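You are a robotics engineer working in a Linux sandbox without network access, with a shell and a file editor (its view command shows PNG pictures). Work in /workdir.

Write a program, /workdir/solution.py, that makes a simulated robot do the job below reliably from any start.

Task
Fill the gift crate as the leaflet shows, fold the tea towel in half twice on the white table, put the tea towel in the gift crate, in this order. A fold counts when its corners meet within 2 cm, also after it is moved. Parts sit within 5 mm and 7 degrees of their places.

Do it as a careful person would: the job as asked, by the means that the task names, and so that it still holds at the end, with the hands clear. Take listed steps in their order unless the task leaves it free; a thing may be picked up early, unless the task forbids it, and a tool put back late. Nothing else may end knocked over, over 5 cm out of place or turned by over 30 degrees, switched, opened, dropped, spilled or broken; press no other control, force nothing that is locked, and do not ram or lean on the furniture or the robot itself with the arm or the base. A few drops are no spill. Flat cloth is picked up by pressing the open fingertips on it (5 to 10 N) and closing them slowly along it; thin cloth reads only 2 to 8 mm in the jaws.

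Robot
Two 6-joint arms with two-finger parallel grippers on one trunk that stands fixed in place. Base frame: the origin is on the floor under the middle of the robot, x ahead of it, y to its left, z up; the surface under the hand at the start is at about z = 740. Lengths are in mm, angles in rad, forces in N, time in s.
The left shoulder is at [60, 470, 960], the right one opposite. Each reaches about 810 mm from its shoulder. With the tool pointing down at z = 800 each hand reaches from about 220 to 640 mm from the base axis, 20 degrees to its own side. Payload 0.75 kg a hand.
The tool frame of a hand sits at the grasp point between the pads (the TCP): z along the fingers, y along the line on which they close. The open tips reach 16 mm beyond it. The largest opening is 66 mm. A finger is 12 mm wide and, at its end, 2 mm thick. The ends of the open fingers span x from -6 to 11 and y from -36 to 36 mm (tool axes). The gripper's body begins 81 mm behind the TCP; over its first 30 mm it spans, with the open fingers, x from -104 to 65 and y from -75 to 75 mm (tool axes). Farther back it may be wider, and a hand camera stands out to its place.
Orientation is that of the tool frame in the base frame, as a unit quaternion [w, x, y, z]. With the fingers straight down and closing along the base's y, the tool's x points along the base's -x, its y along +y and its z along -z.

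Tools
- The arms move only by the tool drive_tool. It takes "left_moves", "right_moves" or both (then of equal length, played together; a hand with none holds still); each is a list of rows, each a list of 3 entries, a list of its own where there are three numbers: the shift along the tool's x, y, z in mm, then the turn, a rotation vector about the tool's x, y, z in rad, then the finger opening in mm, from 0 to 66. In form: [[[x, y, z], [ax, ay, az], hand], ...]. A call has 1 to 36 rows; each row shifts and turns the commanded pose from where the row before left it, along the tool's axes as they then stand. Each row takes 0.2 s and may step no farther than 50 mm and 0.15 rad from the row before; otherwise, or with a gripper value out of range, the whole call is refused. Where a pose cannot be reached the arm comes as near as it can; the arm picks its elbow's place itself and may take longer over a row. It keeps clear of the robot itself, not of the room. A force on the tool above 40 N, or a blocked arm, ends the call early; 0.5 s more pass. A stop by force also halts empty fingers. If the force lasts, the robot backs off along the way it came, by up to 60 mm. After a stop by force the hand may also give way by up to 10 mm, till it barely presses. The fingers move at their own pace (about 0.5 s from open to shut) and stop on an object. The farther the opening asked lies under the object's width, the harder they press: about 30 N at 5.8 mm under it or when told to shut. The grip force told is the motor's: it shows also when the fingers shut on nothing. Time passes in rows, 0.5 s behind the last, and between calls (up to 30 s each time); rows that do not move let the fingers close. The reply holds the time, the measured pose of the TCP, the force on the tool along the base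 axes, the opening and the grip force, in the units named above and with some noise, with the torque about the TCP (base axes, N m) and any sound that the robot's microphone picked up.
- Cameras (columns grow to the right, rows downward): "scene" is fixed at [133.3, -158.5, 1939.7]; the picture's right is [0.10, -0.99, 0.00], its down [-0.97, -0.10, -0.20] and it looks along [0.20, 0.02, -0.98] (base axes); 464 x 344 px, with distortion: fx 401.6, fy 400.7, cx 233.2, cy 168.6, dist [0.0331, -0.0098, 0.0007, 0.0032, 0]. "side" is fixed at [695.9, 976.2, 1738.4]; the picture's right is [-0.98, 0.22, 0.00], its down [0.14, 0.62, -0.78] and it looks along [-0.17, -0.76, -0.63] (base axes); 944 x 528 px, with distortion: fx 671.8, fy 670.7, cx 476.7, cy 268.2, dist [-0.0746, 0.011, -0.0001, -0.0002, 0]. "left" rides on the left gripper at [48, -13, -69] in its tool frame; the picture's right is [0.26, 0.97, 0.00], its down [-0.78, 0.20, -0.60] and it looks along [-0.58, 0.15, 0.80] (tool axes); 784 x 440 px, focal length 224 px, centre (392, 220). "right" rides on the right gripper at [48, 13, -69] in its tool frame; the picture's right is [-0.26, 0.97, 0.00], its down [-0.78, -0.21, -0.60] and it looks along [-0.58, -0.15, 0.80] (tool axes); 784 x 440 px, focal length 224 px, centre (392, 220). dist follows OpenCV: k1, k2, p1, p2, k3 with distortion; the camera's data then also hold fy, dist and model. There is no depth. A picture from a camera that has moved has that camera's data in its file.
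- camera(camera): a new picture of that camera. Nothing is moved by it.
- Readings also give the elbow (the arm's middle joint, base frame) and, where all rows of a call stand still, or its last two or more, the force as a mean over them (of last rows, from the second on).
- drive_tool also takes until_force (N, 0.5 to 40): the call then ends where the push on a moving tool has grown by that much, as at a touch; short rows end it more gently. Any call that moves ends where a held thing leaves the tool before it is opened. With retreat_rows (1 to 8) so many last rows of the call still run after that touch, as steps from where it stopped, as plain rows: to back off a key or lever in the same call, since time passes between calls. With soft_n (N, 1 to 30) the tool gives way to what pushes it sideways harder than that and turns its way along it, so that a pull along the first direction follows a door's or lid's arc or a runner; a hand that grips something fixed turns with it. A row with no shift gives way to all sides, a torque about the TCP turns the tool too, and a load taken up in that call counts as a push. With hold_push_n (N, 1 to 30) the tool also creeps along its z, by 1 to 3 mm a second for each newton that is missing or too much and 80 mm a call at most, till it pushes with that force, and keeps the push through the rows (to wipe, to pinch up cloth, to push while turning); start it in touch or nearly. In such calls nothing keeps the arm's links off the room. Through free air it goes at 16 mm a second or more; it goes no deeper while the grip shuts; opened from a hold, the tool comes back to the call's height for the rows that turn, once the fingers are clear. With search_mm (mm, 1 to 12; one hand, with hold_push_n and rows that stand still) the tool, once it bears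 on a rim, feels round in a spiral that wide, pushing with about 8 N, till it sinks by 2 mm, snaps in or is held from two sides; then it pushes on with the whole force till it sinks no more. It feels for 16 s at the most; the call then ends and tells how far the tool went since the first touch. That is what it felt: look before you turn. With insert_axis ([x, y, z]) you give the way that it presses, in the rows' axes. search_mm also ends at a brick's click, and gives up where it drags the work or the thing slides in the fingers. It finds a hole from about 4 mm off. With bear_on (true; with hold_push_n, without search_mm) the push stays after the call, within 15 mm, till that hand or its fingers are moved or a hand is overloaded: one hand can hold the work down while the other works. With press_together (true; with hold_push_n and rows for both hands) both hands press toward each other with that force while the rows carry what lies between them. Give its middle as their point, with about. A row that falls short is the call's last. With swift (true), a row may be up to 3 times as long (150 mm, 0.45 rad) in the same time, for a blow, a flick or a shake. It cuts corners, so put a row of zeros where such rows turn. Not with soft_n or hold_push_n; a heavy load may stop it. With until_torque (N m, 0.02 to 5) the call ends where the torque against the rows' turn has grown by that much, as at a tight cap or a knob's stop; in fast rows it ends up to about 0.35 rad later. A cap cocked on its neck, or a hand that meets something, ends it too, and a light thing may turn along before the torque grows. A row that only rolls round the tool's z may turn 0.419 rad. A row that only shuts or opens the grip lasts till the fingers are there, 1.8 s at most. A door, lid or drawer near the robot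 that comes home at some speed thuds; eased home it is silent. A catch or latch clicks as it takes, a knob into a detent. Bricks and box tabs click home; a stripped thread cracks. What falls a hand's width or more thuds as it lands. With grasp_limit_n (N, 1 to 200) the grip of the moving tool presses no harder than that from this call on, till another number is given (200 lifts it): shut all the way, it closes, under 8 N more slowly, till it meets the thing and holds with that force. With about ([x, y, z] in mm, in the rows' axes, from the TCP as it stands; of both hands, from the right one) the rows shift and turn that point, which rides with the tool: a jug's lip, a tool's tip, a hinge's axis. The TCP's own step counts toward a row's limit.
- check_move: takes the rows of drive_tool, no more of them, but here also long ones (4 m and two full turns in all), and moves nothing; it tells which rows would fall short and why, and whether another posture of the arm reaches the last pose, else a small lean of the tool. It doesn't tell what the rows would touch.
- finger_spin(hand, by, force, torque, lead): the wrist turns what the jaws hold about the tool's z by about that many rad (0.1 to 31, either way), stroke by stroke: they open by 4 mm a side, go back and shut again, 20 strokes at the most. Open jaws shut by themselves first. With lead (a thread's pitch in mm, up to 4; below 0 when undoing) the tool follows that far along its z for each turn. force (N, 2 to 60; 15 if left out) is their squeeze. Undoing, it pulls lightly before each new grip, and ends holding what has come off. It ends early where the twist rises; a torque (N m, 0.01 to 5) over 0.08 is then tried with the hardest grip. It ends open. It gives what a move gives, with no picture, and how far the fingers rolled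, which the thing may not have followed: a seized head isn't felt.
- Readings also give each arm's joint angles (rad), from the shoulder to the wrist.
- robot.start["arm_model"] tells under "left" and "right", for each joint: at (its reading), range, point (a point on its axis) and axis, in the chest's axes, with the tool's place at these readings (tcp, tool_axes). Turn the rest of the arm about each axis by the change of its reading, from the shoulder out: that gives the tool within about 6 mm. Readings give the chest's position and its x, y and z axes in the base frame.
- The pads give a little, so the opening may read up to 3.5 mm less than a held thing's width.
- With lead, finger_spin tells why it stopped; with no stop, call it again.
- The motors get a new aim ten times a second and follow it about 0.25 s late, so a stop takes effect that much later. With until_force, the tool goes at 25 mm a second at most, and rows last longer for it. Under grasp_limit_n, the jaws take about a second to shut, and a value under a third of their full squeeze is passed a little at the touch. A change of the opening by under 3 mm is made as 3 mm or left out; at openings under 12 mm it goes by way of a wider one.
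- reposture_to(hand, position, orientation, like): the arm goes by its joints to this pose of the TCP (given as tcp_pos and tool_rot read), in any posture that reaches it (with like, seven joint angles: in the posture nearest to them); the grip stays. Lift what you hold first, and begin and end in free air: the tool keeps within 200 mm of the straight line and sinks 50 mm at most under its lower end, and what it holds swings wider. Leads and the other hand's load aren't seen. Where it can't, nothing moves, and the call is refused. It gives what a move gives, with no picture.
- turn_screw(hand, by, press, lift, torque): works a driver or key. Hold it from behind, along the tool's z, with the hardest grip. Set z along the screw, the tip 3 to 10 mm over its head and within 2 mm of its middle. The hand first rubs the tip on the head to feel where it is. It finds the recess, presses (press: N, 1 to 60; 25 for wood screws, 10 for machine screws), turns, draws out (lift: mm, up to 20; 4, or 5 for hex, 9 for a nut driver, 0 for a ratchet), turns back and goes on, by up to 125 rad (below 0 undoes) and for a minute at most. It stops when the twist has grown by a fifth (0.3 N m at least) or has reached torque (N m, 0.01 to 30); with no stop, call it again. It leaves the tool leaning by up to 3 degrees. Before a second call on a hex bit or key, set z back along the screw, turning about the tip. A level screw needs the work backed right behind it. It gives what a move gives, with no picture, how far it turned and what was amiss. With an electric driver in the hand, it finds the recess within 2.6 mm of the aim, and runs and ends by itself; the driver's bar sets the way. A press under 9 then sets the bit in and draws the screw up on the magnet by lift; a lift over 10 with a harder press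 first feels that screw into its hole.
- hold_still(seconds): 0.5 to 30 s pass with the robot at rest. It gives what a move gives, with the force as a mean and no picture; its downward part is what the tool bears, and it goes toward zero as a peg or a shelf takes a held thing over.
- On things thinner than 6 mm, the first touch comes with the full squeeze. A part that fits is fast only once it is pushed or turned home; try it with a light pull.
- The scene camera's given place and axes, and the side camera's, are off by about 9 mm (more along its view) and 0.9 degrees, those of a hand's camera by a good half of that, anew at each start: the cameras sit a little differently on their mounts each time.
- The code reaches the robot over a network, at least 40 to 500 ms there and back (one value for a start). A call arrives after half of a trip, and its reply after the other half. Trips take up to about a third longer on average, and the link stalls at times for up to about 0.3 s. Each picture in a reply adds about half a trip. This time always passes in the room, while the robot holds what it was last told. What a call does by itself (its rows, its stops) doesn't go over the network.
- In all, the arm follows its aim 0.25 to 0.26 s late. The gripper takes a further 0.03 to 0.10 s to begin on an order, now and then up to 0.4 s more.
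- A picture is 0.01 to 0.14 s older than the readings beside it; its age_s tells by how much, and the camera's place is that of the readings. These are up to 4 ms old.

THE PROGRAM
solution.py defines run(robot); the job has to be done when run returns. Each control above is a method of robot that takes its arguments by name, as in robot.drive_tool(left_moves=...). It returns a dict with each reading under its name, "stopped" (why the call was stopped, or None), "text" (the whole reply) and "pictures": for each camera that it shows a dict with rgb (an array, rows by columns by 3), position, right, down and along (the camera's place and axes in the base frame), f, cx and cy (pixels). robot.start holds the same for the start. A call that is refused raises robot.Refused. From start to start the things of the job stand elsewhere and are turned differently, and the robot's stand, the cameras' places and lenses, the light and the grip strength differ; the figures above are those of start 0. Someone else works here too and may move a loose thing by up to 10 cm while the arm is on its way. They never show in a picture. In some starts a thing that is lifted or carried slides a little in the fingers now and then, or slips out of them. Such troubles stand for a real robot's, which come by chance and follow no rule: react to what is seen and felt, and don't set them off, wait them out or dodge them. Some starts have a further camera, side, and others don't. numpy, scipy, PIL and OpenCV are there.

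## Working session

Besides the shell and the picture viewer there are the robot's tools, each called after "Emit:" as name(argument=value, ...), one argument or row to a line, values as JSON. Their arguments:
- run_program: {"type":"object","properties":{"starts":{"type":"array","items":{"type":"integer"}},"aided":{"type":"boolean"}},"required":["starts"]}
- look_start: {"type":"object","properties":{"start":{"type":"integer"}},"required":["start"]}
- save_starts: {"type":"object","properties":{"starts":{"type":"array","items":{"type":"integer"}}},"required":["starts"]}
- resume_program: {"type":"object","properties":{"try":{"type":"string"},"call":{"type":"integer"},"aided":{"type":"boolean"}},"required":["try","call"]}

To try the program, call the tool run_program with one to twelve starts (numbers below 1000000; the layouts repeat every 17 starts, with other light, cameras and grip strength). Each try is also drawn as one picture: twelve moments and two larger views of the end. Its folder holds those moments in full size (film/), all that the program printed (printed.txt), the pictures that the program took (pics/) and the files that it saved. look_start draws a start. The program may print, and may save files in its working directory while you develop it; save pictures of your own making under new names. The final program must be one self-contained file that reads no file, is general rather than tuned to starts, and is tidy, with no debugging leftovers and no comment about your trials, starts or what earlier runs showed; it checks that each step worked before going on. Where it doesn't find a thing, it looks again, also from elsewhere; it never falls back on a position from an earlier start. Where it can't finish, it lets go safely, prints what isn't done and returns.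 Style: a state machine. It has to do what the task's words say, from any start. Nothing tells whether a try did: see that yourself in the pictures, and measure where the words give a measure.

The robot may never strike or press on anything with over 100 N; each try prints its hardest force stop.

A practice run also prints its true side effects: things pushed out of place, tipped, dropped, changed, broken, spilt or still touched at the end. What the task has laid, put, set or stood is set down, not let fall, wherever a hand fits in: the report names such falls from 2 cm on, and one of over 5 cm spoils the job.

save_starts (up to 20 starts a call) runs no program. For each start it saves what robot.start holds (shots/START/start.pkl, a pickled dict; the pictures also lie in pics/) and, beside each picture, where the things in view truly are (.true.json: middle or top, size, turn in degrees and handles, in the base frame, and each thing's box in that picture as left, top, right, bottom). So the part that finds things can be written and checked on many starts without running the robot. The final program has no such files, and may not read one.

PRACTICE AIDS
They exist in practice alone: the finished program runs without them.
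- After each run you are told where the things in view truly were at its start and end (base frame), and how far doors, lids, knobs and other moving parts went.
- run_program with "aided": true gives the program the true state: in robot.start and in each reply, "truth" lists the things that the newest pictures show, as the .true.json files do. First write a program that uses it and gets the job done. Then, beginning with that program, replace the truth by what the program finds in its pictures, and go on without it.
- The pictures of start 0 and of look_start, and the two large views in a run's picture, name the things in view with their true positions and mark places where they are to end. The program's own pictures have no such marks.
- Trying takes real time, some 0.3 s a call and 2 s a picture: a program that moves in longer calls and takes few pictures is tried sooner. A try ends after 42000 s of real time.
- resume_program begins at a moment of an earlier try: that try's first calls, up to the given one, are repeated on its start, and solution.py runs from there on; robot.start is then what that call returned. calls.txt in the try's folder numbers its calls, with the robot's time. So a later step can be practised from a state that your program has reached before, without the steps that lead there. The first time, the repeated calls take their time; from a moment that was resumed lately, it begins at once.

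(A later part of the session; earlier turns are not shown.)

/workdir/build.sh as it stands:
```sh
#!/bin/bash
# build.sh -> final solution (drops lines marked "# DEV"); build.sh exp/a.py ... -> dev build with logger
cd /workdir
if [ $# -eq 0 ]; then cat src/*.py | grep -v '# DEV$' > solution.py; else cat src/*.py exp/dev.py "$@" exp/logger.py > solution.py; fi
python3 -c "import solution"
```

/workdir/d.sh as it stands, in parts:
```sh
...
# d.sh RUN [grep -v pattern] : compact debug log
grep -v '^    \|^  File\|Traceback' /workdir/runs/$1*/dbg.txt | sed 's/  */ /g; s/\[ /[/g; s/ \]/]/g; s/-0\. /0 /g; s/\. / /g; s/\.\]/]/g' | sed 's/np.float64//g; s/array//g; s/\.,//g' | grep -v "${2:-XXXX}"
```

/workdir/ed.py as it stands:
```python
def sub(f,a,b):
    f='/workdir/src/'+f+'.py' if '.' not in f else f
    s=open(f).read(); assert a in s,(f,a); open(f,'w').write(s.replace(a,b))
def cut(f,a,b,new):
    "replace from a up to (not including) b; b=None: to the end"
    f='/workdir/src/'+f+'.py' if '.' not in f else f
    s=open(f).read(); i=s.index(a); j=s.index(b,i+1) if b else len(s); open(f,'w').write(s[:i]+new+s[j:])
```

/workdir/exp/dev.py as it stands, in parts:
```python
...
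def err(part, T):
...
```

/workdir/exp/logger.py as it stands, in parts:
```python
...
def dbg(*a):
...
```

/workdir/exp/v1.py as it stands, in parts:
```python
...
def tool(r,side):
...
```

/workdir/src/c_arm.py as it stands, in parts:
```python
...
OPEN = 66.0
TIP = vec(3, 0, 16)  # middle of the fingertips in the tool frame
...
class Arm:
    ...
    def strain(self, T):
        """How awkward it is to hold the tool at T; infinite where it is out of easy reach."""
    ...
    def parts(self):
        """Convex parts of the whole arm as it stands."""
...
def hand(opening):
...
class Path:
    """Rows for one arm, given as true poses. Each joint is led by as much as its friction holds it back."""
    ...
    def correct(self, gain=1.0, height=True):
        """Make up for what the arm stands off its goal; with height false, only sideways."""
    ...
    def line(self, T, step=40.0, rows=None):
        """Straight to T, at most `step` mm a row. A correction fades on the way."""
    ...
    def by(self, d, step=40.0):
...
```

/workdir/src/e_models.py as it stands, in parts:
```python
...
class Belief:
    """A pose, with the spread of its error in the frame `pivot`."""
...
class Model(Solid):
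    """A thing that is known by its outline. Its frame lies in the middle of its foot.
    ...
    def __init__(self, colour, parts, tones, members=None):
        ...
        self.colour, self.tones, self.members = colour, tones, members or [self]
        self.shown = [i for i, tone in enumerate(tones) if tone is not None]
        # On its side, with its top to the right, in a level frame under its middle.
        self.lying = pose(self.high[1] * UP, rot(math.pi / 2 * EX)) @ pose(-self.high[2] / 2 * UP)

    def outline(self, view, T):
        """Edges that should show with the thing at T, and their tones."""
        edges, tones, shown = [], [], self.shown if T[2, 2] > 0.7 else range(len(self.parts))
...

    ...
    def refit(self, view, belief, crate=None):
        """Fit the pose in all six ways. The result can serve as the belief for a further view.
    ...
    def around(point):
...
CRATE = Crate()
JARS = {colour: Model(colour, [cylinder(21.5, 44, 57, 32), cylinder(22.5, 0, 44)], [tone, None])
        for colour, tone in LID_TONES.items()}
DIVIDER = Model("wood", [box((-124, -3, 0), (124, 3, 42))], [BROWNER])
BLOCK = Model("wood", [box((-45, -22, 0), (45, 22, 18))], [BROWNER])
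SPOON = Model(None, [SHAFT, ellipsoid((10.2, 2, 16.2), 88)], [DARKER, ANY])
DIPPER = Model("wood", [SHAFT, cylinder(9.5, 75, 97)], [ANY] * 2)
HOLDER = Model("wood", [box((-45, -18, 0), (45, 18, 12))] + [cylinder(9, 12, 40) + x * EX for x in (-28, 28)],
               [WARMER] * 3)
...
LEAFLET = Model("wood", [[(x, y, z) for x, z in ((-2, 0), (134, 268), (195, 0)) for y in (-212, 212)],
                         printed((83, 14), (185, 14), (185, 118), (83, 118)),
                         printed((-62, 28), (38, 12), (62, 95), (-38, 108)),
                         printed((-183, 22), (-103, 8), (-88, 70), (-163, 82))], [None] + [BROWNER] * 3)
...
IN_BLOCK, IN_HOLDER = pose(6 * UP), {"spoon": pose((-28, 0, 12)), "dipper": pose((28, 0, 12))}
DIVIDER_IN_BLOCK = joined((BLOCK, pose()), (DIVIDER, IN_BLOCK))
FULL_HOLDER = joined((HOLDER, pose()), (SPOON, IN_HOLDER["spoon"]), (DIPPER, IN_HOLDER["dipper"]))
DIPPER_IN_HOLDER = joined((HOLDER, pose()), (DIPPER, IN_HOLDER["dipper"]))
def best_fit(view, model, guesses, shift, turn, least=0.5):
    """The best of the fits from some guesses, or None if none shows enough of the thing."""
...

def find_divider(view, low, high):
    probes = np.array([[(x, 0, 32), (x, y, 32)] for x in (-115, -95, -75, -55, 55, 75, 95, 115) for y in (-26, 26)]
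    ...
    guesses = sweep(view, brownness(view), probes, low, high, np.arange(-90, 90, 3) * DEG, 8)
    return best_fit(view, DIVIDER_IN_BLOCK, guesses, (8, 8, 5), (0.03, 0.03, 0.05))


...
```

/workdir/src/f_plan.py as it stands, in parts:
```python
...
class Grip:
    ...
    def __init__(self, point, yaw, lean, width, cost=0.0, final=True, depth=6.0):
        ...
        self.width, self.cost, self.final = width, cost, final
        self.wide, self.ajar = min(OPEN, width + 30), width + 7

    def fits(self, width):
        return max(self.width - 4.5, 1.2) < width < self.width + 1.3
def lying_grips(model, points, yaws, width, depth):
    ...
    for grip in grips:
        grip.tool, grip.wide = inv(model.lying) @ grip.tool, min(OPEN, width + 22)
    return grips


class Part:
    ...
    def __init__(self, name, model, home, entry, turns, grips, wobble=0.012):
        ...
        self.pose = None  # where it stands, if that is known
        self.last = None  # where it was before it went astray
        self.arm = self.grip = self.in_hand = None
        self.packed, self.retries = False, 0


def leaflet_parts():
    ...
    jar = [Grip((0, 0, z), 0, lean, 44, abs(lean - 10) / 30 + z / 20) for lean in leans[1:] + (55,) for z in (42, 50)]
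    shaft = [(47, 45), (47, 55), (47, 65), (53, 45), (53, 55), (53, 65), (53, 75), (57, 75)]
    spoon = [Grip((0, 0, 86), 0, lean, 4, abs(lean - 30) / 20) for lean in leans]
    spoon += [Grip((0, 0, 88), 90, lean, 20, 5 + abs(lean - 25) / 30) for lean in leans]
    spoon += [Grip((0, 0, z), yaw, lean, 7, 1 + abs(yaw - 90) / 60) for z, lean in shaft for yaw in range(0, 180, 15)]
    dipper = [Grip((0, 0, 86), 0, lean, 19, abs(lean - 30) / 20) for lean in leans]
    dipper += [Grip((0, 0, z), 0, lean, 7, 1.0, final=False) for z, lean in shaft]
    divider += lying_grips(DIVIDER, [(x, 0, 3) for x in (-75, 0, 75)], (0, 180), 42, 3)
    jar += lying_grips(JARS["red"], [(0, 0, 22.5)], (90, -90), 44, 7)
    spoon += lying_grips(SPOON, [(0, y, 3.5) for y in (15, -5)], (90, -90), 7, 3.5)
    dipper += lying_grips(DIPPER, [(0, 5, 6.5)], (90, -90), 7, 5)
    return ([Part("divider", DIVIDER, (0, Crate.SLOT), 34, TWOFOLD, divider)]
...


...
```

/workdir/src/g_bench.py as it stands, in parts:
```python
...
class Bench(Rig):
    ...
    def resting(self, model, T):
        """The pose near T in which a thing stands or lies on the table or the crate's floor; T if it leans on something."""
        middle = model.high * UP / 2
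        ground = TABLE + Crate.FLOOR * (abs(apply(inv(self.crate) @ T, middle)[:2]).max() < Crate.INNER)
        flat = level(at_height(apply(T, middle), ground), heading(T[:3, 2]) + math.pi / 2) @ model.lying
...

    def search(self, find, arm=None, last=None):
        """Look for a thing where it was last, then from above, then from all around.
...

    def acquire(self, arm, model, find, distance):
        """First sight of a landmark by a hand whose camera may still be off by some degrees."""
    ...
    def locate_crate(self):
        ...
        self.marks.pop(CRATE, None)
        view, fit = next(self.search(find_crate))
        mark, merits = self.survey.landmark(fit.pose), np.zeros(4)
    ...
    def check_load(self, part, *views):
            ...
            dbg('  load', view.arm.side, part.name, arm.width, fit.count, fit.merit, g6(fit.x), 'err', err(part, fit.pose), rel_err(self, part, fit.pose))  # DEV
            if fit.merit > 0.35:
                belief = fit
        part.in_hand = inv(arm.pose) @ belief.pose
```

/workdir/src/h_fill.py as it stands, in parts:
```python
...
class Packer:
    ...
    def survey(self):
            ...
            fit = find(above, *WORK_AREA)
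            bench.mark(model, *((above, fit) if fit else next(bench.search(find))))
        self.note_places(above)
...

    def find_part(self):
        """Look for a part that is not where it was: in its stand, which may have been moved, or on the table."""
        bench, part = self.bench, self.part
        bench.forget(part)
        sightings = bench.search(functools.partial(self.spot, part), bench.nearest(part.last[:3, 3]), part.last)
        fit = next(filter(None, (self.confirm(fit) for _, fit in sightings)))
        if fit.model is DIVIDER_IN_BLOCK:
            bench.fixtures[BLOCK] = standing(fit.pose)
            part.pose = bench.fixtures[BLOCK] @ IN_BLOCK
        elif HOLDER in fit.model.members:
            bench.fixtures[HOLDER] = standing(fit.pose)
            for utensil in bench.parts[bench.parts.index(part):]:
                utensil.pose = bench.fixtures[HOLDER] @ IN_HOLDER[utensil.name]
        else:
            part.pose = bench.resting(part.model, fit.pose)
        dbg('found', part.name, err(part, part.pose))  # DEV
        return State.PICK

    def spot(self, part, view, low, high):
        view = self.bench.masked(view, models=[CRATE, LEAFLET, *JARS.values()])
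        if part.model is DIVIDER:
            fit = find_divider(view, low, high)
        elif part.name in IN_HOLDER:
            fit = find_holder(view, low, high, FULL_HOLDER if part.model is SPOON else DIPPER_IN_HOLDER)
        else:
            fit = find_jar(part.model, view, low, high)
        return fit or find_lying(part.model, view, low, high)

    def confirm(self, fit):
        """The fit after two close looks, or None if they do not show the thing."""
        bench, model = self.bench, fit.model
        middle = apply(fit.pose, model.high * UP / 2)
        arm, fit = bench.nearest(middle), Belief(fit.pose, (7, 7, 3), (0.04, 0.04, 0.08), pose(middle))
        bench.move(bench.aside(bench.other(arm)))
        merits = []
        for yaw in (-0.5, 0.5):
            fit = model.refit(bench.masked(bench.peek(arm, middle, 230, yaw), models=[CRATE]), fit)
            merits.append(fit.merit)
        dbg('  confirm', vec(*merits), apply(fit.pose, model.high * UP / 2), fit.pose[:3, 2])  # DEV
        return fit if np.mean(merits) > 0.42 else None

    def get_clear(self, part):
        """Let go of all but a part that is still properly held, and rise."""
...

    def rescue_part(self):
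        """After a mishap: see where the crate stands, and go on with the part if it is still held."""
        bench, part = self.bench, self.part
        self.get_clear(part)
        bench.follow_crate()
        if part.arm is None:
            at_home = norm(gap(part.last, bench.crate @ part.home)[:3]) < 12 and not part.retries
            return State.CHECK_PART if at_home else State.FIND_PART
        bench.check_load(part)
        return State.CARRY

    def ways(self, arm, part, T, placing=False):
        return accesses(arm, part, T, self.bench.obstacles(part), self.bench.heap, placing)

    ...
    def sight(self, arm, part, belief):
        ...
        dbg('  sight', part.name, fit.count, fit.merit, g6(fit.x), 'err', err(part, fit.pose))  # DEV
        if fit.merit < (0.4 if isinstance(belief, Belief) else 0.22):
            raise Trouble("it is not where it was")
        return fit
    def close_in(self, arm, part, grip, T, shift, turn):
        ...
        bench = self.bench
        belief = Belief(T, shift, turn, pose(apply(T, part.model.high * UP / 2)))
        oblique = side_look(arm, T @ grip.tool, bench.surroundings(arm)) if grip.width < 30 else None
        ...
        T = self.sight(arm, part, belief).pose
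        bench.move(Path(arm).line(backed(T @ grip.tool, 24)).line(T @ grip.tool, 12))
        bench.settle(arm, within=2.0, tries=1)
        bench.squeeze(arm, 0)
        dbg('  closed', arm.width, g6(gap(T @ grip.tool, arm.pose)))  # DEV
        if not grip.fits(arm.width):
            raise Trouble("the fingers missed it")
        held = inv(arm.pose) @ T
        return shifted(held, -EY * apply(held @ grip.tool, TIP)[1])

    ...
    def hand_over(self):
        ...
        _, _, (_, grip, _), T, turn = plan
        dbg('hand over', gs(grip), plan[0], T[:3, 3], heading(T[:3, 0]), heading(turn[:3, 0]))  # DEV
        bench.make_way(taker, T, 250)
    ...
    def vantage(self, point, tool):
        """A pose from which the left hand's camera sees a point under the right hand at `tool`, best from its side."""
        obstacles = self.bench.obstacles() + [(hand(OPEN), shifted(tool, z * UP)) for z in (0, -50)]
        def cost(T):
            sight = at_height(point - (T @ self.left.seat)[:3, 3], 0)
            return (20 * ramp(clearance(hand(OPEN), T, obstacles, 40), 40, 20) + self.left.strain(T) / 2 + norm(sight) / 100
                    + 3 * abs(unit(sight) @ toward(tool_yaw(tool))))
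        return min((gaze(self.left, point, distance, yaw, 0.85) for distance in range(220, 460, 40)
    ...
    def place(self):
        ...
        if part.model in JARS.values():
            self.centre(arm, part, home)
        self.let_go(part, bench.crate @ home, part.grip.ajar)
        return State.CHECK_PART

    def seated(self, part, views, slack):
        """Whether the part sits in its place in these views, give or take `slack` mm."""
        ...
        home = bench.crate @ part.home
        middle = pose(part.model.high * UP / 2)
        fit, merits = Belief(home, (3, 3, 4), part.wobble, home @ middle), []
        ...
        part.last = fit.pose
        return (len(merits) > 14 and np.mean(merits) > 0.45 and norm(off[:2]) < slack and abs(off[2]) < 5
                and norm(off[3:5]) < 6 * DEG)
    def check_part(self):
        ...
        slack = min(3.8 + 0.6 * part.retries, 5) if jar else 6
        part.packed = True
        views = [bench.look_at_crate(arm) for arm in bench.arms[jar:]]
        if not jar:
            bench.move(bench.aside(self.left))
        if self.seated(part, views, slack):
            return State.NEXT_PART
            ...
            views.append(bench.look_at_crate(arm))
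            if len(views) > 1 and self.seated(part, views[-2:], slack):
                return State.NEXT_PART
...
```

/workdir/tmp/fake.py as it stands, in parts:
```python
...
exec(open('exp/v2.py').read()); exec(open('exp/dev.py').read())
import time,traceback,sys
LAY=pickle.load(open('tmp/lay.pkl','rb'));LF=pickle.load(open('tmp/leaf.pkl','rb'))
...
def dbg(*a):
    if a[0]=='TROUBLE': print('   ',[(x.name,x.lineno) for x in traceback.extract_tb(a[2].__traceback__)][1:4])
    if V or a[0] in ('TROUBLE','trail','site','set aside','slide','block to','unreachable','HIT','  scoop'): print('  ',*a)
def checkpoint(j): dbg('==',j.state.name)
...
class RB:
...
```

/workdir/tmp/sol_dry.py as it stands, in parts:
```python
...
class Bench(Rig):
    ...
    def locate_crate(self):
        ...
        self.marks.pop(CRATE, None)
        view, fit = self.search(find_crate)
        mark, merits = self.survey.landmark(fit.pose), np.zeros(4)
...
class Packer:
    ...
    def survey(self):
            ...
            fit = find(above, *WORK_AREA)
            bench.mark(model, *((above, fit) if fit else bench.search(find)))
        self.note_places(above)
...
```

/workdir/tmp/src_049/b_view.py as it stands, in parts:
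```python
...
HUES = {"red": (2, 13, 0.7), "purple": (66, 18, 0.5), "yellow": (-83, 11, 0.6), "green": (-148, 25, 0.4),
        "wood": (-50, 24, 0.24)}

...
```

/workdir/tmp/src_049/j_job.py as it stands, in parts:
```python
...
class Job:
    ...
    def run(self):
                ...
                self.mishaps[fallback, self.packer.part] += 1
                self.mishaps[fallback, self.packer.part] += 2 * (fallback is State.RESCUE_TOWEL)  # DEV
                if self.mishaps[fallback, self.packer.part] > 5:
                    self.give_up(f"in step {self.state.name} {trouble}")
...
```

```bash
cd /workdir; python3 - <<'E'
import sys; sys.path.insert(0,'/workdir')
from ed import *
sub('b_view', '"wood": (-50, 24, 0.24)}', '"wood": (-50, 24, 0.24), "cream": (-80, 35, 0.14)}')
sub('e_models', 'DIPPER = Model("wood",', 'DIPPER = Model("cream",')
sub('e_models', "def find_divider(view, low, high):", "def find_divider(view, low, high, model=DIVIDER_IN_BLOCK):")
sub('e_models', "return best_fit(view, DIVIDER_IN_BLOCK, guesses, (8, 8, 5)", "return best_fit(view, model, guesses, (8, 8, 5)")
cut('g_bench', "    def search(self, find, arm=None, last=None):", "    def acquire(", '''    def views(self, last=None):
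        """Views to look for a thing in, each with its area: where it was last, then from above, then from all around."""
        if last is not None:
            yield self.peek(self.nearest(last[:3, 3]), at_height(last[:3, 3], TABLE), 330), near(last, 150)
        self.park()
        yield self.look(), WORK_AREA
        spots = [vec(x, y, TABLE) for x in (620, 380) for y in (330, 110, -110, -330, -550)]
        for spot in spots if last is None else sorted(spots, key=lambda spot: norm(spot - last[:3, 3])):
            seeker = self.nearest(spot)
            self.move(self.aside(self.other(seeker)))
            yield self.peek(seeker, spot, 380), near(pose(spot), 230)

    def search(self, find):
        """The first view that shows a thing, and the fit in it."""
        for view, area in self.views():
            fit = find(view, *area)
            dbg('  search', view.arm and view.arm.side, fit and fit.merit, fit and fit.pose[:3, 3])  # DEV
            if fit is not None:
                return view, fit
        raise Trouble("it is nowhere to be seen")

''')
sub('g_bench', "view, fit = next(self.search(find_crate))", "view, fit = self.search(find_crate)")
sub('h_fill', "else next(bench.search(find))))", "else bench.search(find)))")
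cut('h_fill', "    def find_part(self):", "    def get_clear(self, part):", '''    def find_part(self):
        """Look for a part that is not where it was: in its stand, which may have been moved, or anywhere else."""
        bench, part, tried, found = self.bench, self.part, [], []
        bench.forget(part)
        for view, lead in ((view, lead) for view, area in bench.views(part.last) for lead in self.leads(part, view, *area)):
            if not any(lead.model is other.model and lead.model.alike(lead.pose, other.pose) for other in tried):
                tried.append(lead)
                found.append(self.confirm(part, view, lead))
                if found[-1][0] < 0.42:
                    break
        doubt, fit = cheapest(found)
        if doubt > 0.6:
            raise Trouble("it is nowhere to be seen")
        if fit.model is DIVIDER_IN_BLOCK:
            bench.fixtures[BLOCK] = standing(fit.pose)
            part.pose = bench.fixtures[BLOCK] @ IN_BLOCK
        elif HOLDER in fit.model.members:
            bench.fixtures[HOLDER] = standing(fit.pose)
            for utensil in bench.parts[bench.parts.index(part):]:
                if utensil is part or utensil.pose is not None and utensil.pose[2, 2] > 0.9:
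                    utensil.pose = bench.fixtures[HOLDER] @ IN_HOLDER[utensil.name]
        else:
            part.pose = bench.resting(part.model, fit.pose)
        part.finds.append(part.pose)
        dbg('found', part.name, doubt, err(part, part.pose))  # DEV
        return State.PICK

    def leads(self, part, view, low, high):
        """The fits within reach of what looks like the part in a view: upright, in a stand or not, and lying."""
        bench, jar = self.bench, part.model in JARS.values()
        view = bench.masked(view, models=[LEAFLET, *JARS.values()] + [CRATE] * (not jar))
        if jar:
            finders = [functools.partial(find_jar, part.model)]
        elif part.model is DIVIDER:
            finders = [find_divider, functools.partial(find_divider, model=DIVIDER)]
        else:
            finders = [functools.partial(find_holder, model=FULL_HOLDER if part.model is SPOON else DIPPER_IN_HOLDER)]
        for find in finders + [functools.partial(find_lying, part.model)]:
            fit = find(view, low, high)
            dbg('  lead', view.arm and view.arm.side, fit.merit, fit.pose[:3, 3].round(), fit.pose[:3, 2]) if fit else 0  # DEV
            if fit is not None and min(norm((fit.pose[:3, 3] - arm.shoulder)[:2]) for arm in bench.arms) < 760:
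                yield fit

    def confirm(self, part, view, lead):
        """Follow up a lead with two close looks. Gives the doubt that is left, from 0 to 1, and the fit."""
        bench, model = self.bench, lead.model
        middle = apply(lead.pose, model.middle)
        arm, rise = bench.nearest(middle), (view.eye - middle) / (view.eye - middle)[2]
        bench.move(bench.aside(bench.other(arm)))
        views = [bench.masked(bench.peek(arm, middle, 230, yaw)) for yaw in (-0.5, 0.5)]
        options = []
        for height in (0, 18, 36) if model is part.model else (0,):  # it may lie on something
            fit = Belief(shifted(lead.pose, height * rise), (7, 7, 4), (0.05, 0.05, 0.08), pose(middle + height * rise))
            for close in views + views[:1]:
                fit = model.refit(close, fit, bench.crate)
            T = fit.pose @ (pose() if model is part.model else IN_HOLDER.get(part.name, IN_BLOCK))
            merits = [part.model.refit(close, Belief(T, 1.5, 0.015), bench.crate).merit for close in views]
            failures = sum(part.model.alike(T, earlier) for earlier in part.finds)
            options.append((1 - np.mean(merits) + 0.08 * failures + height / 400, fit))
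            dbg('  confirm', height, vec(*merits), failures, apply(T, part.model.middle), T[:3, 2], err(part, T))  # DEV
        return cheapest(options)

''')
sub('e_models', '''        self.shown = [i for i, tone in enumerate(tones) if tone is not None]
''', '''        self.shown = [i for i, tone in enumerate(tones) if tone is not None]
        self.middle = self.high * UP / 2
''')
sub('e_models', '''    def outline(self, view, T):
        """Edges that should show with''', '''    def alike(self, A, B):
        """Whether two poses put the thing in about the same place, with its top the same way."""
        return norm(apply(A, self.middle) - apply(B, self.middle)) < 20 and A[:3, 2] @ B[:3, 2] > 0.9

    def outline(self, view, T):
        """Edges that should show with''')
sub('f_plan', '''        self.last = None  # where it was before it went astray
''', '''        self.last = None  # where it was before it went astray
        self.finds = []  # where it has been found since
''')
sub('g_bench', "        middle = model.high * UP / 2\n        ground", "        middle = model.middle\n        ground")
sub('h_fill', "pose(apply(T, part.model.high * UP / 2)))", "pose(apply(T, part.model.middle)))")
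sub('h_fill', "middle = pose(part.model.high * UP / 2)", "middle = pose(part.model.middle)")
cut('h_fill', "    def rescue_part(self):", "    def ways(", '''    def rescue_part(self):
        """After a mishap: see where the crate stands, and go on with the part if it is still held."""
        bench, part = self.bench, self.part
        missed = part.arm is None and part.pose is not None and not part.packed
        self.get_clear(part)
        bench.follow_crate()
        if part.arm is None:
            at_home = norm(gap(part.last, bench.crate @ part.home)[:2]) < 10 and part.last[2, 2] > 0.9
            return State.CHECK_PART if at_home and not missed else State.FIND_PART
        bench.check_load(part)
        return State.CARRY

''')
cut('h_fill', "        if fit.merit < (0.4 if isinstance(belief, Belief) else 0.22):", "            raise Trouble(\"it is not where it was\")", '''        if fit.merit < (0.4 if isinstance(belief, Belief) and part.arm is None else 0.2):
''')
sub('h_fill', '''        bench.move(Path(arm).line(backed(T @ grip.tool, 24)).line(T @ grip.tool, 12))
        bench.settle(arm, within=2.0, tries=1)
        bench.squeeze(arm, 0)
''', '''        bench.move(Path(arm).line(backed(T @ grip.tool, 24)).line(T @ grip.tool, 12))
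        if grip.scrapes:
            bench.move(Path(arm).correct(height=False).by(np.clip(gap(arm.goal, arm.pose)[2], -2, 3) * UP + 0.5 * UP))
        else:
            bench.settle(arm, within=2.0, tries=1)
        bench.squeeze(arm, 0)
''')
sub('h_fill', '''        belief = Belief(T, shift, turn, pose(apply(T, part.model.middle)))
''', '''        belief = Belief(T, shift, turn, pose(apply(T, part.model.middle)))
        grip.cost += 1  # unless it works, another grip comes first next time
''')
sub('h_fill', '''        held = inv(arm.pose) @ T
''', '''        grip.cost -= 1
        held = inv(arm.pose) @ T
''')
sub('f_plan', "        self.wide, self.ajar = min(OPEN, width + 30), width + 7\n", "        self.wide, self.ajar = min(OPEN, width + 30), width + 7\n        self.scrapes = False  # whether the fingertips go down to the table\n")
sub('f_plan', "        grip.tool, grip.wide = inv(model.lying) @ grip.tool, min(OPEN, width + 22)\n", "        grip.tool, grip.wide, grip.scrapes = inv(model.lying) @ grip.tool, min(OPEN, width + 22), model.high[1] < 15\n")
sub('f_plan', "(0, 180), 42, 3)", "(0, 180), 42, 2)")
sub('f_plan', "(90, -90), 7, 3.5)", "(90, -90), 7, 2.5)")
sub('f_plan', "(90, -90), 7, 5)", "(90, -90), 7, 4.5)")
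sub('g_bench', "            if fit.merit > 0.35:\n                belief = fit\n", "            if fit.merit > 0.35 + 0.35 * ramp(norm(fit.x[3:]), 0.06, 0.14):\n                belief = fit\n")
sub('h_fill', '''            return (20 * ramp(clearance(hand(OPEN), T, obstacles, 40), 40, 20) + self.left.strain(T) / 2 + norm(sight) / 100
                    + 3 * abs(unit(sight) @ toward(tool_yaw(tool))))''', '''            askew = abs(wrap(heading(sight) - heading(self.bench.crate[:3, 0]), math.pi / 2))
            return (20 * ramp(clearance(hand(OPEN), T, obstacles, 40), 40, 20) + self.left.strain(T) / 2 + norm(sight) / 100
                    + 3 * abs(unit(sight) @ toward(tool_yaw(tool))) + 2.5 * ramp(askew, 0.3, 0.08))''')
sub('h_fill', '''"""A pose from which the left hand's camera sees a point under the right hand at `tool`, best from its side."""''', '''"""A pose from which the left hand's camera sees a point under the right hand at `tool`.

        That is best from the hand's side, and not along a wall of the crate.
        """''')
sub('h_fill', "    def seated(self, part, views, slack):", "    def seated(self, part, views, slack, least):")
sub('h_fill', "np.mean(merits) > 0.45 and", "np.mean(merits) > least and")
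sub('h_fill', "if self.seated(part, views, slack):", "if self.seated(part, views, slack, 0.6):")
sub('h_fill', "self.seated(part, views[-2:], slack):", "self.seated(part, views[-2:], slack, 0.48):")
sub('j_job', "self.mishaps[fallback, self.packer.part] > 5:", "self.mishaps[fallback, self.packer.part] > 7:")
sub('j_job', "+= 2 * (fallback is State.RESCUE_TOWEL)  # DEV", "+= 2 * (fallback is State.RESCUE_TOWEL)  # DEV")
E
grep -n "def wrap" -A4 src/a_geom.py; grep -h "verify" runs/049_*/dbg.txt | grep -v jar | awk '{print $4, $5, $6, $7}' | awk '{k=$1" "$2; a[k]=a[k]" "$3"/"$4} END {for (k in a) print k, a[k]}' | cut -c1-330
```

```text
42:def wrap(angle, period=2 * math.pi):
43-    return (angle + period / 2) % period - period / 2
44-
45-
46-def ramp(x, zero, one):
spoon right  30/0.74 3/0.0 31/0.72 28/0.85 30/0.8 31/0.71 6/0.51 3/0.0 30/0.78 0/0.0
spoon left  21/0.9 18/0.8 11/0.94 19/0.94 14/0.99 21/0.98 13/0.95 14/0.96 18/0.99 23/0.5
divider right  69/0.9 63/0.81 69/0.88 70/0.8 72/0.39 68/0.84 63/0.79 72/0.82 69/0.83 67/0.78
dipper right  21/0.93 22/0.64 24/0.68 21/0.66 15/0.93 20/0.84 22/0.65
divider left  60/0.83 29/0.97 24/0.82 40/0.84 42/0.65 48/0.75 36/0.96 63/0.79 45/0.68 47/0.68
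dipper left  18/0.55 0/0.0 18/0.44 0/0.0 19/0.65 10/0.6 3/0.0
```

```bash
cd /workdir; python3 - <<'E'
import sys; sys.path.insert(0,'/workdir')
from ed import *
sub('h_fill', '''            self.centre(arm, part, home)
''', '''            self.centre(arm, part, home)
        part.packed = True
''')
sub('h_fill', '''        part.packed = True
        views = [bench.look_at_crate(arm) for arm in bench.arms[jar:]]''', '''        part.packed = True
        views = [bench.look_at_crate(arm) for arm in bench.arms[jar:]]''')
E
sed -i "s/if V or a\[0\] in ('TROUBLE',/if V or a[0] in (os.environ.get('SHOW','').split(',')) or a[0] in ('TROUBLE',/; s/^import time,traceback,sys/import time,traceback,sys,os/" tmp/fake.py
cat > exp/nt.py <<'E'
Job.make_room = lambda self: State.DONE
E
(SHOW='pick,hand over' EXP=exp/nt.py python3 tmp/fake.py 0 1 2 3 4 5 6 7 8 > tmp/o1.txt 2>&1 &  SHOW='pick,hand over' EXP=exp/nt.py python3 tmp/fake.py 9 10 11 12 13 14 15 16 > tmp/o2.txt 2>&1; wait); cat tmp/o1.txt tmp/o2.txt | grep -v "The crate is\|pick .* jar right\|pick divider\|w6 " | sed 's/hand over/HO/; s/pick //' | awk '{ if ($1=="HO") printf "[HO %s] ", substr($0, index($0,"]/")+2, 12); else if ($2=="DONE" || $0 ~ /cpu/) print $0; else {gsub(/ +/," "); printf "%s ", substr($0,1,48)} }' | cut -c1-330
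```

```text
 spoon left [ 5. -0. 44.]/65/w7 [HO 35/w4 4.6538]  dipper left [ 0. -7. 41.]/55/w7 [HO 45/w19 5.650] 0 DONE sim 246 cpu 27
 spoon left [ 3. -0. 81.]/25/w4  [('set_aside', 291)]  TROUBLE SET_ASIDE there is no room to set it do  [('set_aside', 291)]  TROUBLE SET_ASIDE there is no room to set it do  [('set_aside', 291)]  TROUBLE SET_ASIDE there is no room to set it do  [('set_aside', 291)]  TROUBLE SET_ASIDE there is no room to set it do  [('set_aside'
 spoon left [ 5. -0. 44.]/65/w7 [HO 35/w4 4.2849]  dipper left [ 0. -7. 42.]/75/w7 [HO 15/w19 4.065] 2 DONE sim 238 cpu 21
 spoon left [ 5. -0. 44.]/65/w7 [HO 35/w4 6.4027]  dipper left [ 0. -7. 41.]/55/w7 [HO 45/w19 4.957] 3 DONE sim 243 cpu 21
 spoon left [ 5. -0. 44.]/65/w7 [HO 35/w4 4.6799]  dipper left [ 0. -7. 42.]/75/w7 [HO 15/w19 4.254] 4 DONE sim 248 cpu 23
 spoon left [ 0. 5. 44.]/65/w7 [HO 35/w20 9.063]  dipper left [ 0. -7. 41.]/55/w7 [HO 45/w19 5.008] 5 DONE sim 243 cpu 24
 purple jar left [ 3. -0. 37.]/35/w44  set aside [430. -8. 740.]  spoon left [ 0. 6. 51.]/75/w7 [HO 25/w20 8.827]  dipper left [ 0. -7. 42.]/75/w7 [HO 35/w19 5.217] 6 DONE sim 269 cpu 12
 spoon left [ 5. -0. 44.]/65/w7 [HO 35/w4 4.4044]  dipper left [ 0. -7. 42.]/75/w7 [HO 15/w19 4.072] 7 DONE sim 245 cpu 20
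 spoon left [ 3. 3. 49.]/45/w7  [('set_aside', 291)]  TROUBLE SET_ASIDE there is no room to set it do  [('set_aside', 291)]  TROUBLE SET_ASIDE there is no room to set it do  [('set_aside', 291)]  TROUBLE SET_ASIDE there is no room to set it do  [('set_aside', 291)]  TROUBLE SET_ASIDE there is no room to set it do  [('set_aside',
 spoon left [ 5. -0. 44.]/65/w7 [HO 35/w4 4.6843]  dipper left [ 0. -7. 42.]/75/w7 [HO 15/w19 4.293] 9 DONE sim 249 cpu 23
 spoon left [ 3. -0. 81.]/35/w4 [HO 75/w7 10.367]  dipper left [ 0. -7. 42.]/75/w7 [HO 15/w19 4.366] 10 DONE sim 247 cpu 25
 green jar left [ 3. -0. 37.]/35/w44  set aside [430. 16. 740.]  spoon left [ 0. 6. 51.]/75/w7 [HO 25/w20 9.361]  dipper left [ 0. -7. 42.]/75/w7 [HO 15/w19 4.204] 11 DONE sim 272 cpu 33
 spoon left [ 5. -0. 44.]/65/w7 [HO 35/w4 4.6881]  dipper left [ 0. -7. 42.]/75/w7 [HO 15/w19 4.227] 12 DONE sim 248 cpu 22
 spoon left [ 3. 3. 49.]/45/w7  [('set_aside', 291)]  TROUBLE SET_ASIDE there is no room to set it do  [('set_aside', 291)]  TROUBLE SET_ASIDE there is no room to set it do  [('set_aside', 291)]  TROUBLE SET_ASIDE there is no room to set it do  [('set_aside', 291)]  TROUBLE SET_ASIDE there is no room to set it do  [('set_aside',
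 spoon left [ 5. -0. 44.]/65/w7 [HO 35/w4 4.2952]  dipper left [ 0. -7. 42.]/75/w7 [HO 15/w19 4.060] 14 DONE sim 235 cpu 19
 purple jar left [ 3. -0. 37.]/35/w44  set aside [526. 64. 740.]  spoon left [ 5. -0. 44.]/65/w7 [HO 35/w4 4.4391]  dipper left [ 0. -7. 42.]/75/w7 [HO 15/w19 4.098] 15 DONE sim 274 cpu 22
 spoon left [ 3. 3. 49.]/45/w7  [('set_aside', 291)]  TROUBLE SET_ASIDE there is no room to set it do  [('set_aside', 291)]  TROUBLE SET_ASIDE there is no room to set it do  [('set_aside', 291)]  TROUBLE SET_ASIDE there is no room to set it do  [('set_aside', 291)]  TROUBLE SET_ASIDE there is no room to set it do  [('set_aside',
```

```bash
cd /workdir; cat > exp/t2.py <<'E'
def pick(self):
    b = self.bench
    for p in b.parts[:5]: p.packed = True
    part = b.parts[5]; G = lambda g: '%d/%d/%d/w%d' % (apply(g.tool, TIP - 6*UP)[2], round(tool_yaw(g.tool)/DEG), round(math.acos(-g.tool[2,2])/DEG), g.width)
    P = self.ways(self.left, part, part.pose); Q = self.placings(part)
    print('holder', part.pose[:2,3].round(), round(heading(part.pose[:3,0])/DEG), 'crate', b.crate[:2,3].round(), round(heading(b.crate[:3,0])/DEG))
    print(' picks', *['%s:%.1f' % (G(g), c) for c, g, _ in P[:14]], len(P))
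    print(' plac', *['%s:%.1f' % (G(g), c) for c, g, _ in Q[:10]], len(Q))
    best = []
    for c, g, _ in P:
        for d, h, _ in Q[:8]:
            room = max(min(clearance(hand(h.wide), backed(turn @ h.tool, coming), [(hand(g.wide), backed(g.tool, leaving))]) for coming, leaving in ((50, 0), (0, 0), (0, 25), (0, 50))) for turn in part.turns)
            best.append((round(room), G(g), G(h), round(c + d, 1), round(meeting(part, self.left, g, self.right, h)[0], 1) if room > 12 else None))
    print(' ', *sorted(best, reverse=True, key=lambda o: o[0])[:6])
    return State.DONE
Packer.pick = pick
E
EXP=exp/t2.py python3 tmp/fake.py 1 8 13 16 10 2>&1 | grep -v "The crate\|DONE" | sed 's/np.float64//g' | cut -c1-420
```

```text
holder [599. 354.] -104 crate [ 430. -234.] -93
 picks 86/0/25/w4:2.2 53/45/45/w7:2.5 86/0/35/w4:2.5 86/0/15/w4:2.5 53/30/45/w7:2.6 53/60/45/w7:2.8 53/30/55/w7:2.9 53/45/55/w7:3.0 47/45/45/w7:3.0 47/30/45/w7:3.1 53/15/45/w7:3.2 86/0/0/w4:3.2 53/30/65/w7:3.2 53/60/55/w7:3.3 62
 plac 86/0/25/w4:0.5 86/0/35/w4:0.5 86/0/45/w4:1.3 86/0/15/w4:1.6 53/90/45/w7:2.4 53/75/45/w7:2.7 53/90/55/w7:2.9 53/75/55/w7:3.0 86/0/15/w4:3.3 53/60/45/w7:3.7 37
  (10, '47/15/65/w7', '86/0/45/w4', (5.4), None) (10, '53/15/75/w7', '86/0/35/w4', (4.8), None) (9, '47/30/65/w7', '86/0/25/w4', (4.0), None) (9, '47/15/65/w7', '86/0/25/w4', (4.6), None) (9, '47/15/65/w7', '86/0/35/w4', (4.6), None) (9, '53/15/75/w7', '86/0/25/w4', (4.8), None)
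holder [615. 383.] -101 crate [ 439. -323.] -102
 picks 53/45/45/w7:2.4 53/30/45/w7:2.6 53/60/45/w7:2.7 53/30/55/w7:2.9 53/45/55/w7:2.9 86/0/25/w4:2.9 47/45/45/w7:2.9 47/30/45/w7:3.1 53/30/65/w7:3.2 86/0/35/w4:3.2 53/60/55/w7:3.2 86/0/15/w4:3.2 47/60/45/w7:3.3 47/45/55/w7:3.3 61
 plac 86/0/25/w4:0.4 86/0/35/w4:0.6 86/0/15/w4:0.8 86/0/45/w4:1.4 86/0/0/w4:2.5 86/0/15/w4:2.6 53/90/45/w7:2.7 53/75/45/w7:2.8 53/75/55/w7:3.1 53/90/55/w7:3.2 41
  (10, '47/15/65/w7', '86/0/45/w4', (6.0), None) (10, '53/15/75/w7', '86/0/35/w4', (5.5), None) (9, '47/30/65/w7', '86/0/25/w4', (3.8), None) (9, '53/30/75/w7', '86/0/15/w4', (6.1), None) (9, '53/45/75/w7', '86/0/0/w4', (6.2), None) (9, '47/60/65/w7', '86/0/15/w4', (6.8), None)
holder [600. 319.] -105 crate [ 393. -295.] -89
 picks 53/45/45/w7:2.5 53/30/45/w7:2.6 53/30/55/w7:2.9 47/45/45/w7:2.9 53/45/55/w7:3.0 53/60/45/w7:3.0 86/0/25/w4:3.1 47/30/45/w7:3.1 53/30/65/w7:3.2 53/15/45/w7:3.3 86/0/15/w4:3.3 47/45/55/w7:3.4 47/30/55/w7:3.4 53/60/55/w7:3.5 62
 plac 86/0/25/w4:0.4 86/0/35/w4:0.7 86/0/15/w4:0.8 86/0/45/w4:1.5 86/0/0/w4:1.5 86/0/15/w4:2.6 53/75/45/w7:3.0 53/90/45/w7:3.3 53/75/55/w7:3.4 53/60/45/w7:3.5 44
  (10, '47/15/65/w7', '86/0/45/w4', (5.6), None) (10, '53/15/75/w7', '86/0/35/w4', (5.0), None) (9, '47/30/65/w7', '86/0/25/w4', (3.9), None) (9, '53/30/75/w7', '86/0/15/w4', (6.1), None) (9, '53/45/75/w7', '86/0/0/w4', (5.4), None) (9, '47/15/65/w7', '86/0/25/w4', (4.6), None)
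holder [596. 303.] -107 crate [ 399. -280.] -91
 picks 53/45/45/w7:2.5 53/30/45/w7:2.6 53/30/55/w7:2.9 47/45/45/w7:2.9 53/60/45/w7:3.0 53/45/55/w7:3.0 47/30/45/w7:3.1 86/0/25/w4:3.2 53/30/65/w7:3.2 53/15/45/w7:3.3 47/45/55/w7:3.4 86/0/15/w4:3.4 47/30/55/w7:3.4 53/60/55/w7:3.5 62
 plac 86/0/25/w4:0.4 86/0/35/w4:0.6 86/0/15/w4:0.8 86/0/45/w4:1.4 86/0/0/w4:1.7 86/0/15/w4:2.6 53/75/45/w7:2.9 53/90/45/w7:3.0 53/75/55/w7:3.3 53/90/55/w7:3.4 45
  (10, '47/15/65/w7', '86/0/45/w4', (5.6), None) (10, '53/15/75/w7', '86/0/35/w4', (5.0), None) (9, '47/30/65/w7', '86/0/25/w4', (3.9), None) (9, '53/30/75/w7', '86/0/15/w4', (6.1), None) (9, '53/45/75/w7', '86/0/0/w4', (5.6), None) (9, '47/15/65/w7', '86/0/25/w4', (4.6), None)
holder [618. 400.] -112 crate [ 416. -375.] 85
 picks 86/0/35/w4:1.5 86/0/25/w4:1.6 86/0/45/w4:2.2 53/60/45/w7:2.2 53/45/45/w7:2.4 86/0/15/w4:2.4 53/45/55/w7:2.7 53/60/55/w7:2.7 53/75/45/w7:2.7 47/60/45/w7:2.7 47/45/45/w7:2.8 53/45/65/w7:3.0 53/30/45/w7:3.1 47/45/55/w7:3.1 62
 plac 86/0/25/w4:0.8 86/0/15/w4:1.1 86/0/35/w4:1.1 86/0/0/w4:1.6 86/0/45/w4:1.9 86/0/15/w4:2.3 53/75/45/w7:3.8 57/45/75/w7:3.9 57/30/75/w7:4.1 53/60/45/w7:4.2 59
  (11, '37/-90/75/w7', '86/0/45/w4', (12.4), None) (9, '53/45/75/w7', '86/0/0/w4', (4.9), None) (9, '47/60/65/w7', '86/0/15/w4', (5.8), None) (9, '53/60/75/w7', '86/0/25/w4', (4.5), None) (9, '53/60/75/w7', '86/0/15/w4', (6.0), None) (9, '47/30/65/w7', '86/0/25/w4', (4.8), None)
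```

```bash
cd /workdir; python3 - <<'E'
import sys; sys.path.insert(0,'/workdir')
from ed import *
sub('f_plan', "spoon = [Grip((0, 0, 86), 0, lean, 4,", "spoon = [Grip((0, 0, 92), 0, lean, 4,")
sub('f_plan', "spoon += [Grip((0, 0, 88), 90, lean, 20,", "spoon += [Grip((0, 0, 90), 90, lean, 20,")
sub('f_plan', "dipper = [Grip((0, 0, 86), 0, lean, 19,", "dipper = [Grip((0, 0, 88), 0, lean, 19,")
sub('f_plan', "shaft = [(47, 45), (47, 55), (47, 65), (53, 45), (53, 55), (53, 65), (53, 75), (57, 75)]", "shaft = [(47, 45), (47, 55), (47, 65), (49, 75), (53, 55), (53, 65), (55, 82)]")
E
cat > tmp/fs.sh <<'E'
(SHOW='pick,hand over' EXP=exp/nt.py python3 tmp/fake.py $1 0 1 2 3 4 5 6 7 8 > tmp/o1.txt 2>&1 &  SHOW='pick,hand over' EXP=exp/nt.py python3 tmp/fake.py $1 9 10 11 12 13 14 15 16 > tmp/o2.txt 2>&1; wait); cat tmp/o1.txt tmp/o2.txt | grep -v "The crate is\|pick .* jar right\|pick divider\|w6 \|\[('" | sed 's/hand over/HO/; s/pick //' | awk '{ if ($1=="HO") printf "[HO %s] ", substr($0, index($0,"]/")+2, 10); else if ($2=="DONE" || $0 ~ /cpu/) print $0; else {gsub(/ +/," "); printf "%s ", substr($0,1,44)} }' | cut -c1-230
E
bash tmp/fs.sh
```

```text
 spoon left [-5. 3. 47.]/75/w7 [HO 25/w4 3.62]  dipper left [ 5. -0. 44.]/65/w7 [HO 35/w19 4.3] 0 DONE sim 245 cpu 23
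 spoon left [ 5. 3. 47.]/75/w7 [HO 25/w4 3.43]  dipper left [ 6. -0. 47.]/75/w7 [HO 25/w19 4.2] 1 DONE sim 235 cpu 14
 spoon left [ 6. -0. 47.]/75/w7 [HO 35/w4 2.37]  dipper left [ 6. -0. 47.]/75/w7 [HO 25/w19 4.0] 2 DONE sim 239 cpu 18
 spoon left [ 6. 1. 47.]/75/w7 [HO 25/w4 2.88]  dipper left [ 5. -0. 44.]/65/w7 [HO 35/w19 3.9] 3 DONE sim 238 cpu 16
 spoon left [ 6. -0. 47.]/75/w7 [HO 35/w4 2.75]  dipper left [ 6. -0. 47.]/75/w7 [HO 35/w19 4.2] 4 DONE sim 248 cpu 17
 spoon left [ 5. 3. 47.]/75/w7 [HO 25/w4 3.38]  dipper left [ 5. -0. 44.]/65/w7 [HO 35/w19 3.9] 5 DONE sim 241 cpu 17
 purple jar left [ 3. -0. 37.]/35/w44  set aside [430. -8. 740.]  spoon left [ 1. 6. 47.]/75/w7 [HO 25/w20 8.6]  dipper left [ 6. -0. 47.]/75/w7 [HO 35/w19 4.9] 6 DONE sim 267 cpu 10
 spoon left [ 6. -0. 47.]/75/w7 [HO 35/w4 2.48]  dipper left [ 6. -0. 47.]/75/w7 [HO 25/w19 4.1] 7 DONE sim 240 cpu 14
 spoon left [ 5. 3. 47.]/75/w7 [HO 25/w4 3.32]  dipper left [ 6. -0. 47.]/75/w7 [HO 25/w19 4.0] 8 DONE sim 242 cpu 16
 spoon left [ 6. 1. 47.]/75/w7 [HO 25/w4 3.17]  dipper left [ 6. -0. 47.]/75/w7 [HO 35/w19 4.3] 9 DONE sim 254 cpu 21
 spoon left [ 4. 4. 47.]/75/w7 [HO 25/w4 4.14]  dipper left [ 6. -0. 47.]/75/w7 [HO 35/w19 4.4] 10 DONE sim 246 cpu 20
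 green jar left [ 3. -0. 37.]/35/w44  set aside [430. 16. 740.]  spoon left [ 6. 1. 47.]/75/w7 [HO 25/w4 3.02]  dipper left [ 5. -0. 44.]/65/w7 [HO 35/w19 4.3] 11 DONE sim 263 cpu 22
 spoon left [ 6. 1. 47.]/75/w7 [HO 25/w4 3.09]  dipper left [ 6. -0. 47.]/75/w7 [HO 35/w19 4.2] 12 DONE sim 250 cpu 17
 spoon left [ 5. 3. 47.]/75/w7 [HO 25/w4 3.36]  dipper left [ 6. -0. 47.]/75/w7 [HO 25/w19 4.0] 13 DONE sim 235 cpu 17
 spoon left [ 6. 1. 47.]/75/w7 [HO 25/w4 2.87]  dipper left [ 6. -0. 47.]/75/w7 [HO 25/w19 4.0] 14 DONE sim 229 cpu 16
 purple jar left [ 3. -0. 37.]/35/w44  set aside [526. 64. 740.]  spoon left [ 6. -0. 47.]/75/w7 [HO 25/w4 2.46]  dipper left [ 6. -0. 47.]/75/w7 [HO 25/w19 4.1] 15 DONE sim 274 cpu 16
 spoon left [ 5. 3. 47.]/75/w7 [HO 25/w4 3.34]  dipper left [ 6. -0. 47.]/75/w7 [HO 25/w19 4.0] 16 DONE sim 246 cpu 17
```

```bash
cd /workdir; (python3 tmp/fake.py -l 0 3 > tmp/o1.txt 2>&1 & EXP=exp/r1.py python3 tmp/fake.py -t 0 1 6 > tmp/o2.txt 2>&1; wait); cat tmp/o1.txt tmp/o2.txt | grep -v "slide\|site\|The crate is" | cut -c1-150 | head -50
```

```text
  > divider [ 500. -130.] -75 0
   set aside [ 343.15 -142.85  743.  ]
  > red jar [295. -84.] -122 2
  > purple jar [ 490. -122.] 106 4
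  > yellow jar [599. -83.] -89 7
  > green jar [348. -62.] 105 9
  > spoon [331. 122.] 143 12
  > dipper [493. -58.] -91 14
0 DONE sim 276 cpu 15
  > divider [ 611. -112.] 23 0
    [('pick', 220)]
   TROUBLE PICK no hand can take it
  > red jar [ 388. -116.] 170 0
  > purple jar [362. -77.] 147 1
  > yellow jar [515. -81.] 64 3
   set aside [430.    20.5  762.79]
  > green jar [540. -55.] -53 9
  > spoon [570. -52.] 83 12
   set aside [378.11  -8.   743.58]
  > dipper [ 577. -127.] 112 16
   set aside [430.    40.5  749.62]
3 DONE sim 268 cpu 18
0 DONE sim 463 cpu 15
1 DONE sim 275 cpu 8
6 DONE sim 233 cpu 8
```

```bash
cd /workdir; sed -i "s/^DROP = {.*}\.get/DROP = {137: 'divider', 140: 'spoon', 143: 'dipper', 146: 'yellow jar'}.get/" exp/full.py; head -3 exp/full.py; ./build.sh exp/full.py exp/r1.py && python3 -m pyflakes solution.py 2>/dev/null | head; rm -rf tmp/src_050; cp -r src tmp/src_050; df -h . | tail -1
```

```text
import os
DROP = {137: 'divider', 140: 'spoon', 143: 'dipper', 146: 'yellow jar'}.get(int((os.getcwd().split('start') + ['0'])[1] or 0))
/dev/vda        252G  5.9G   76G   8% /
```

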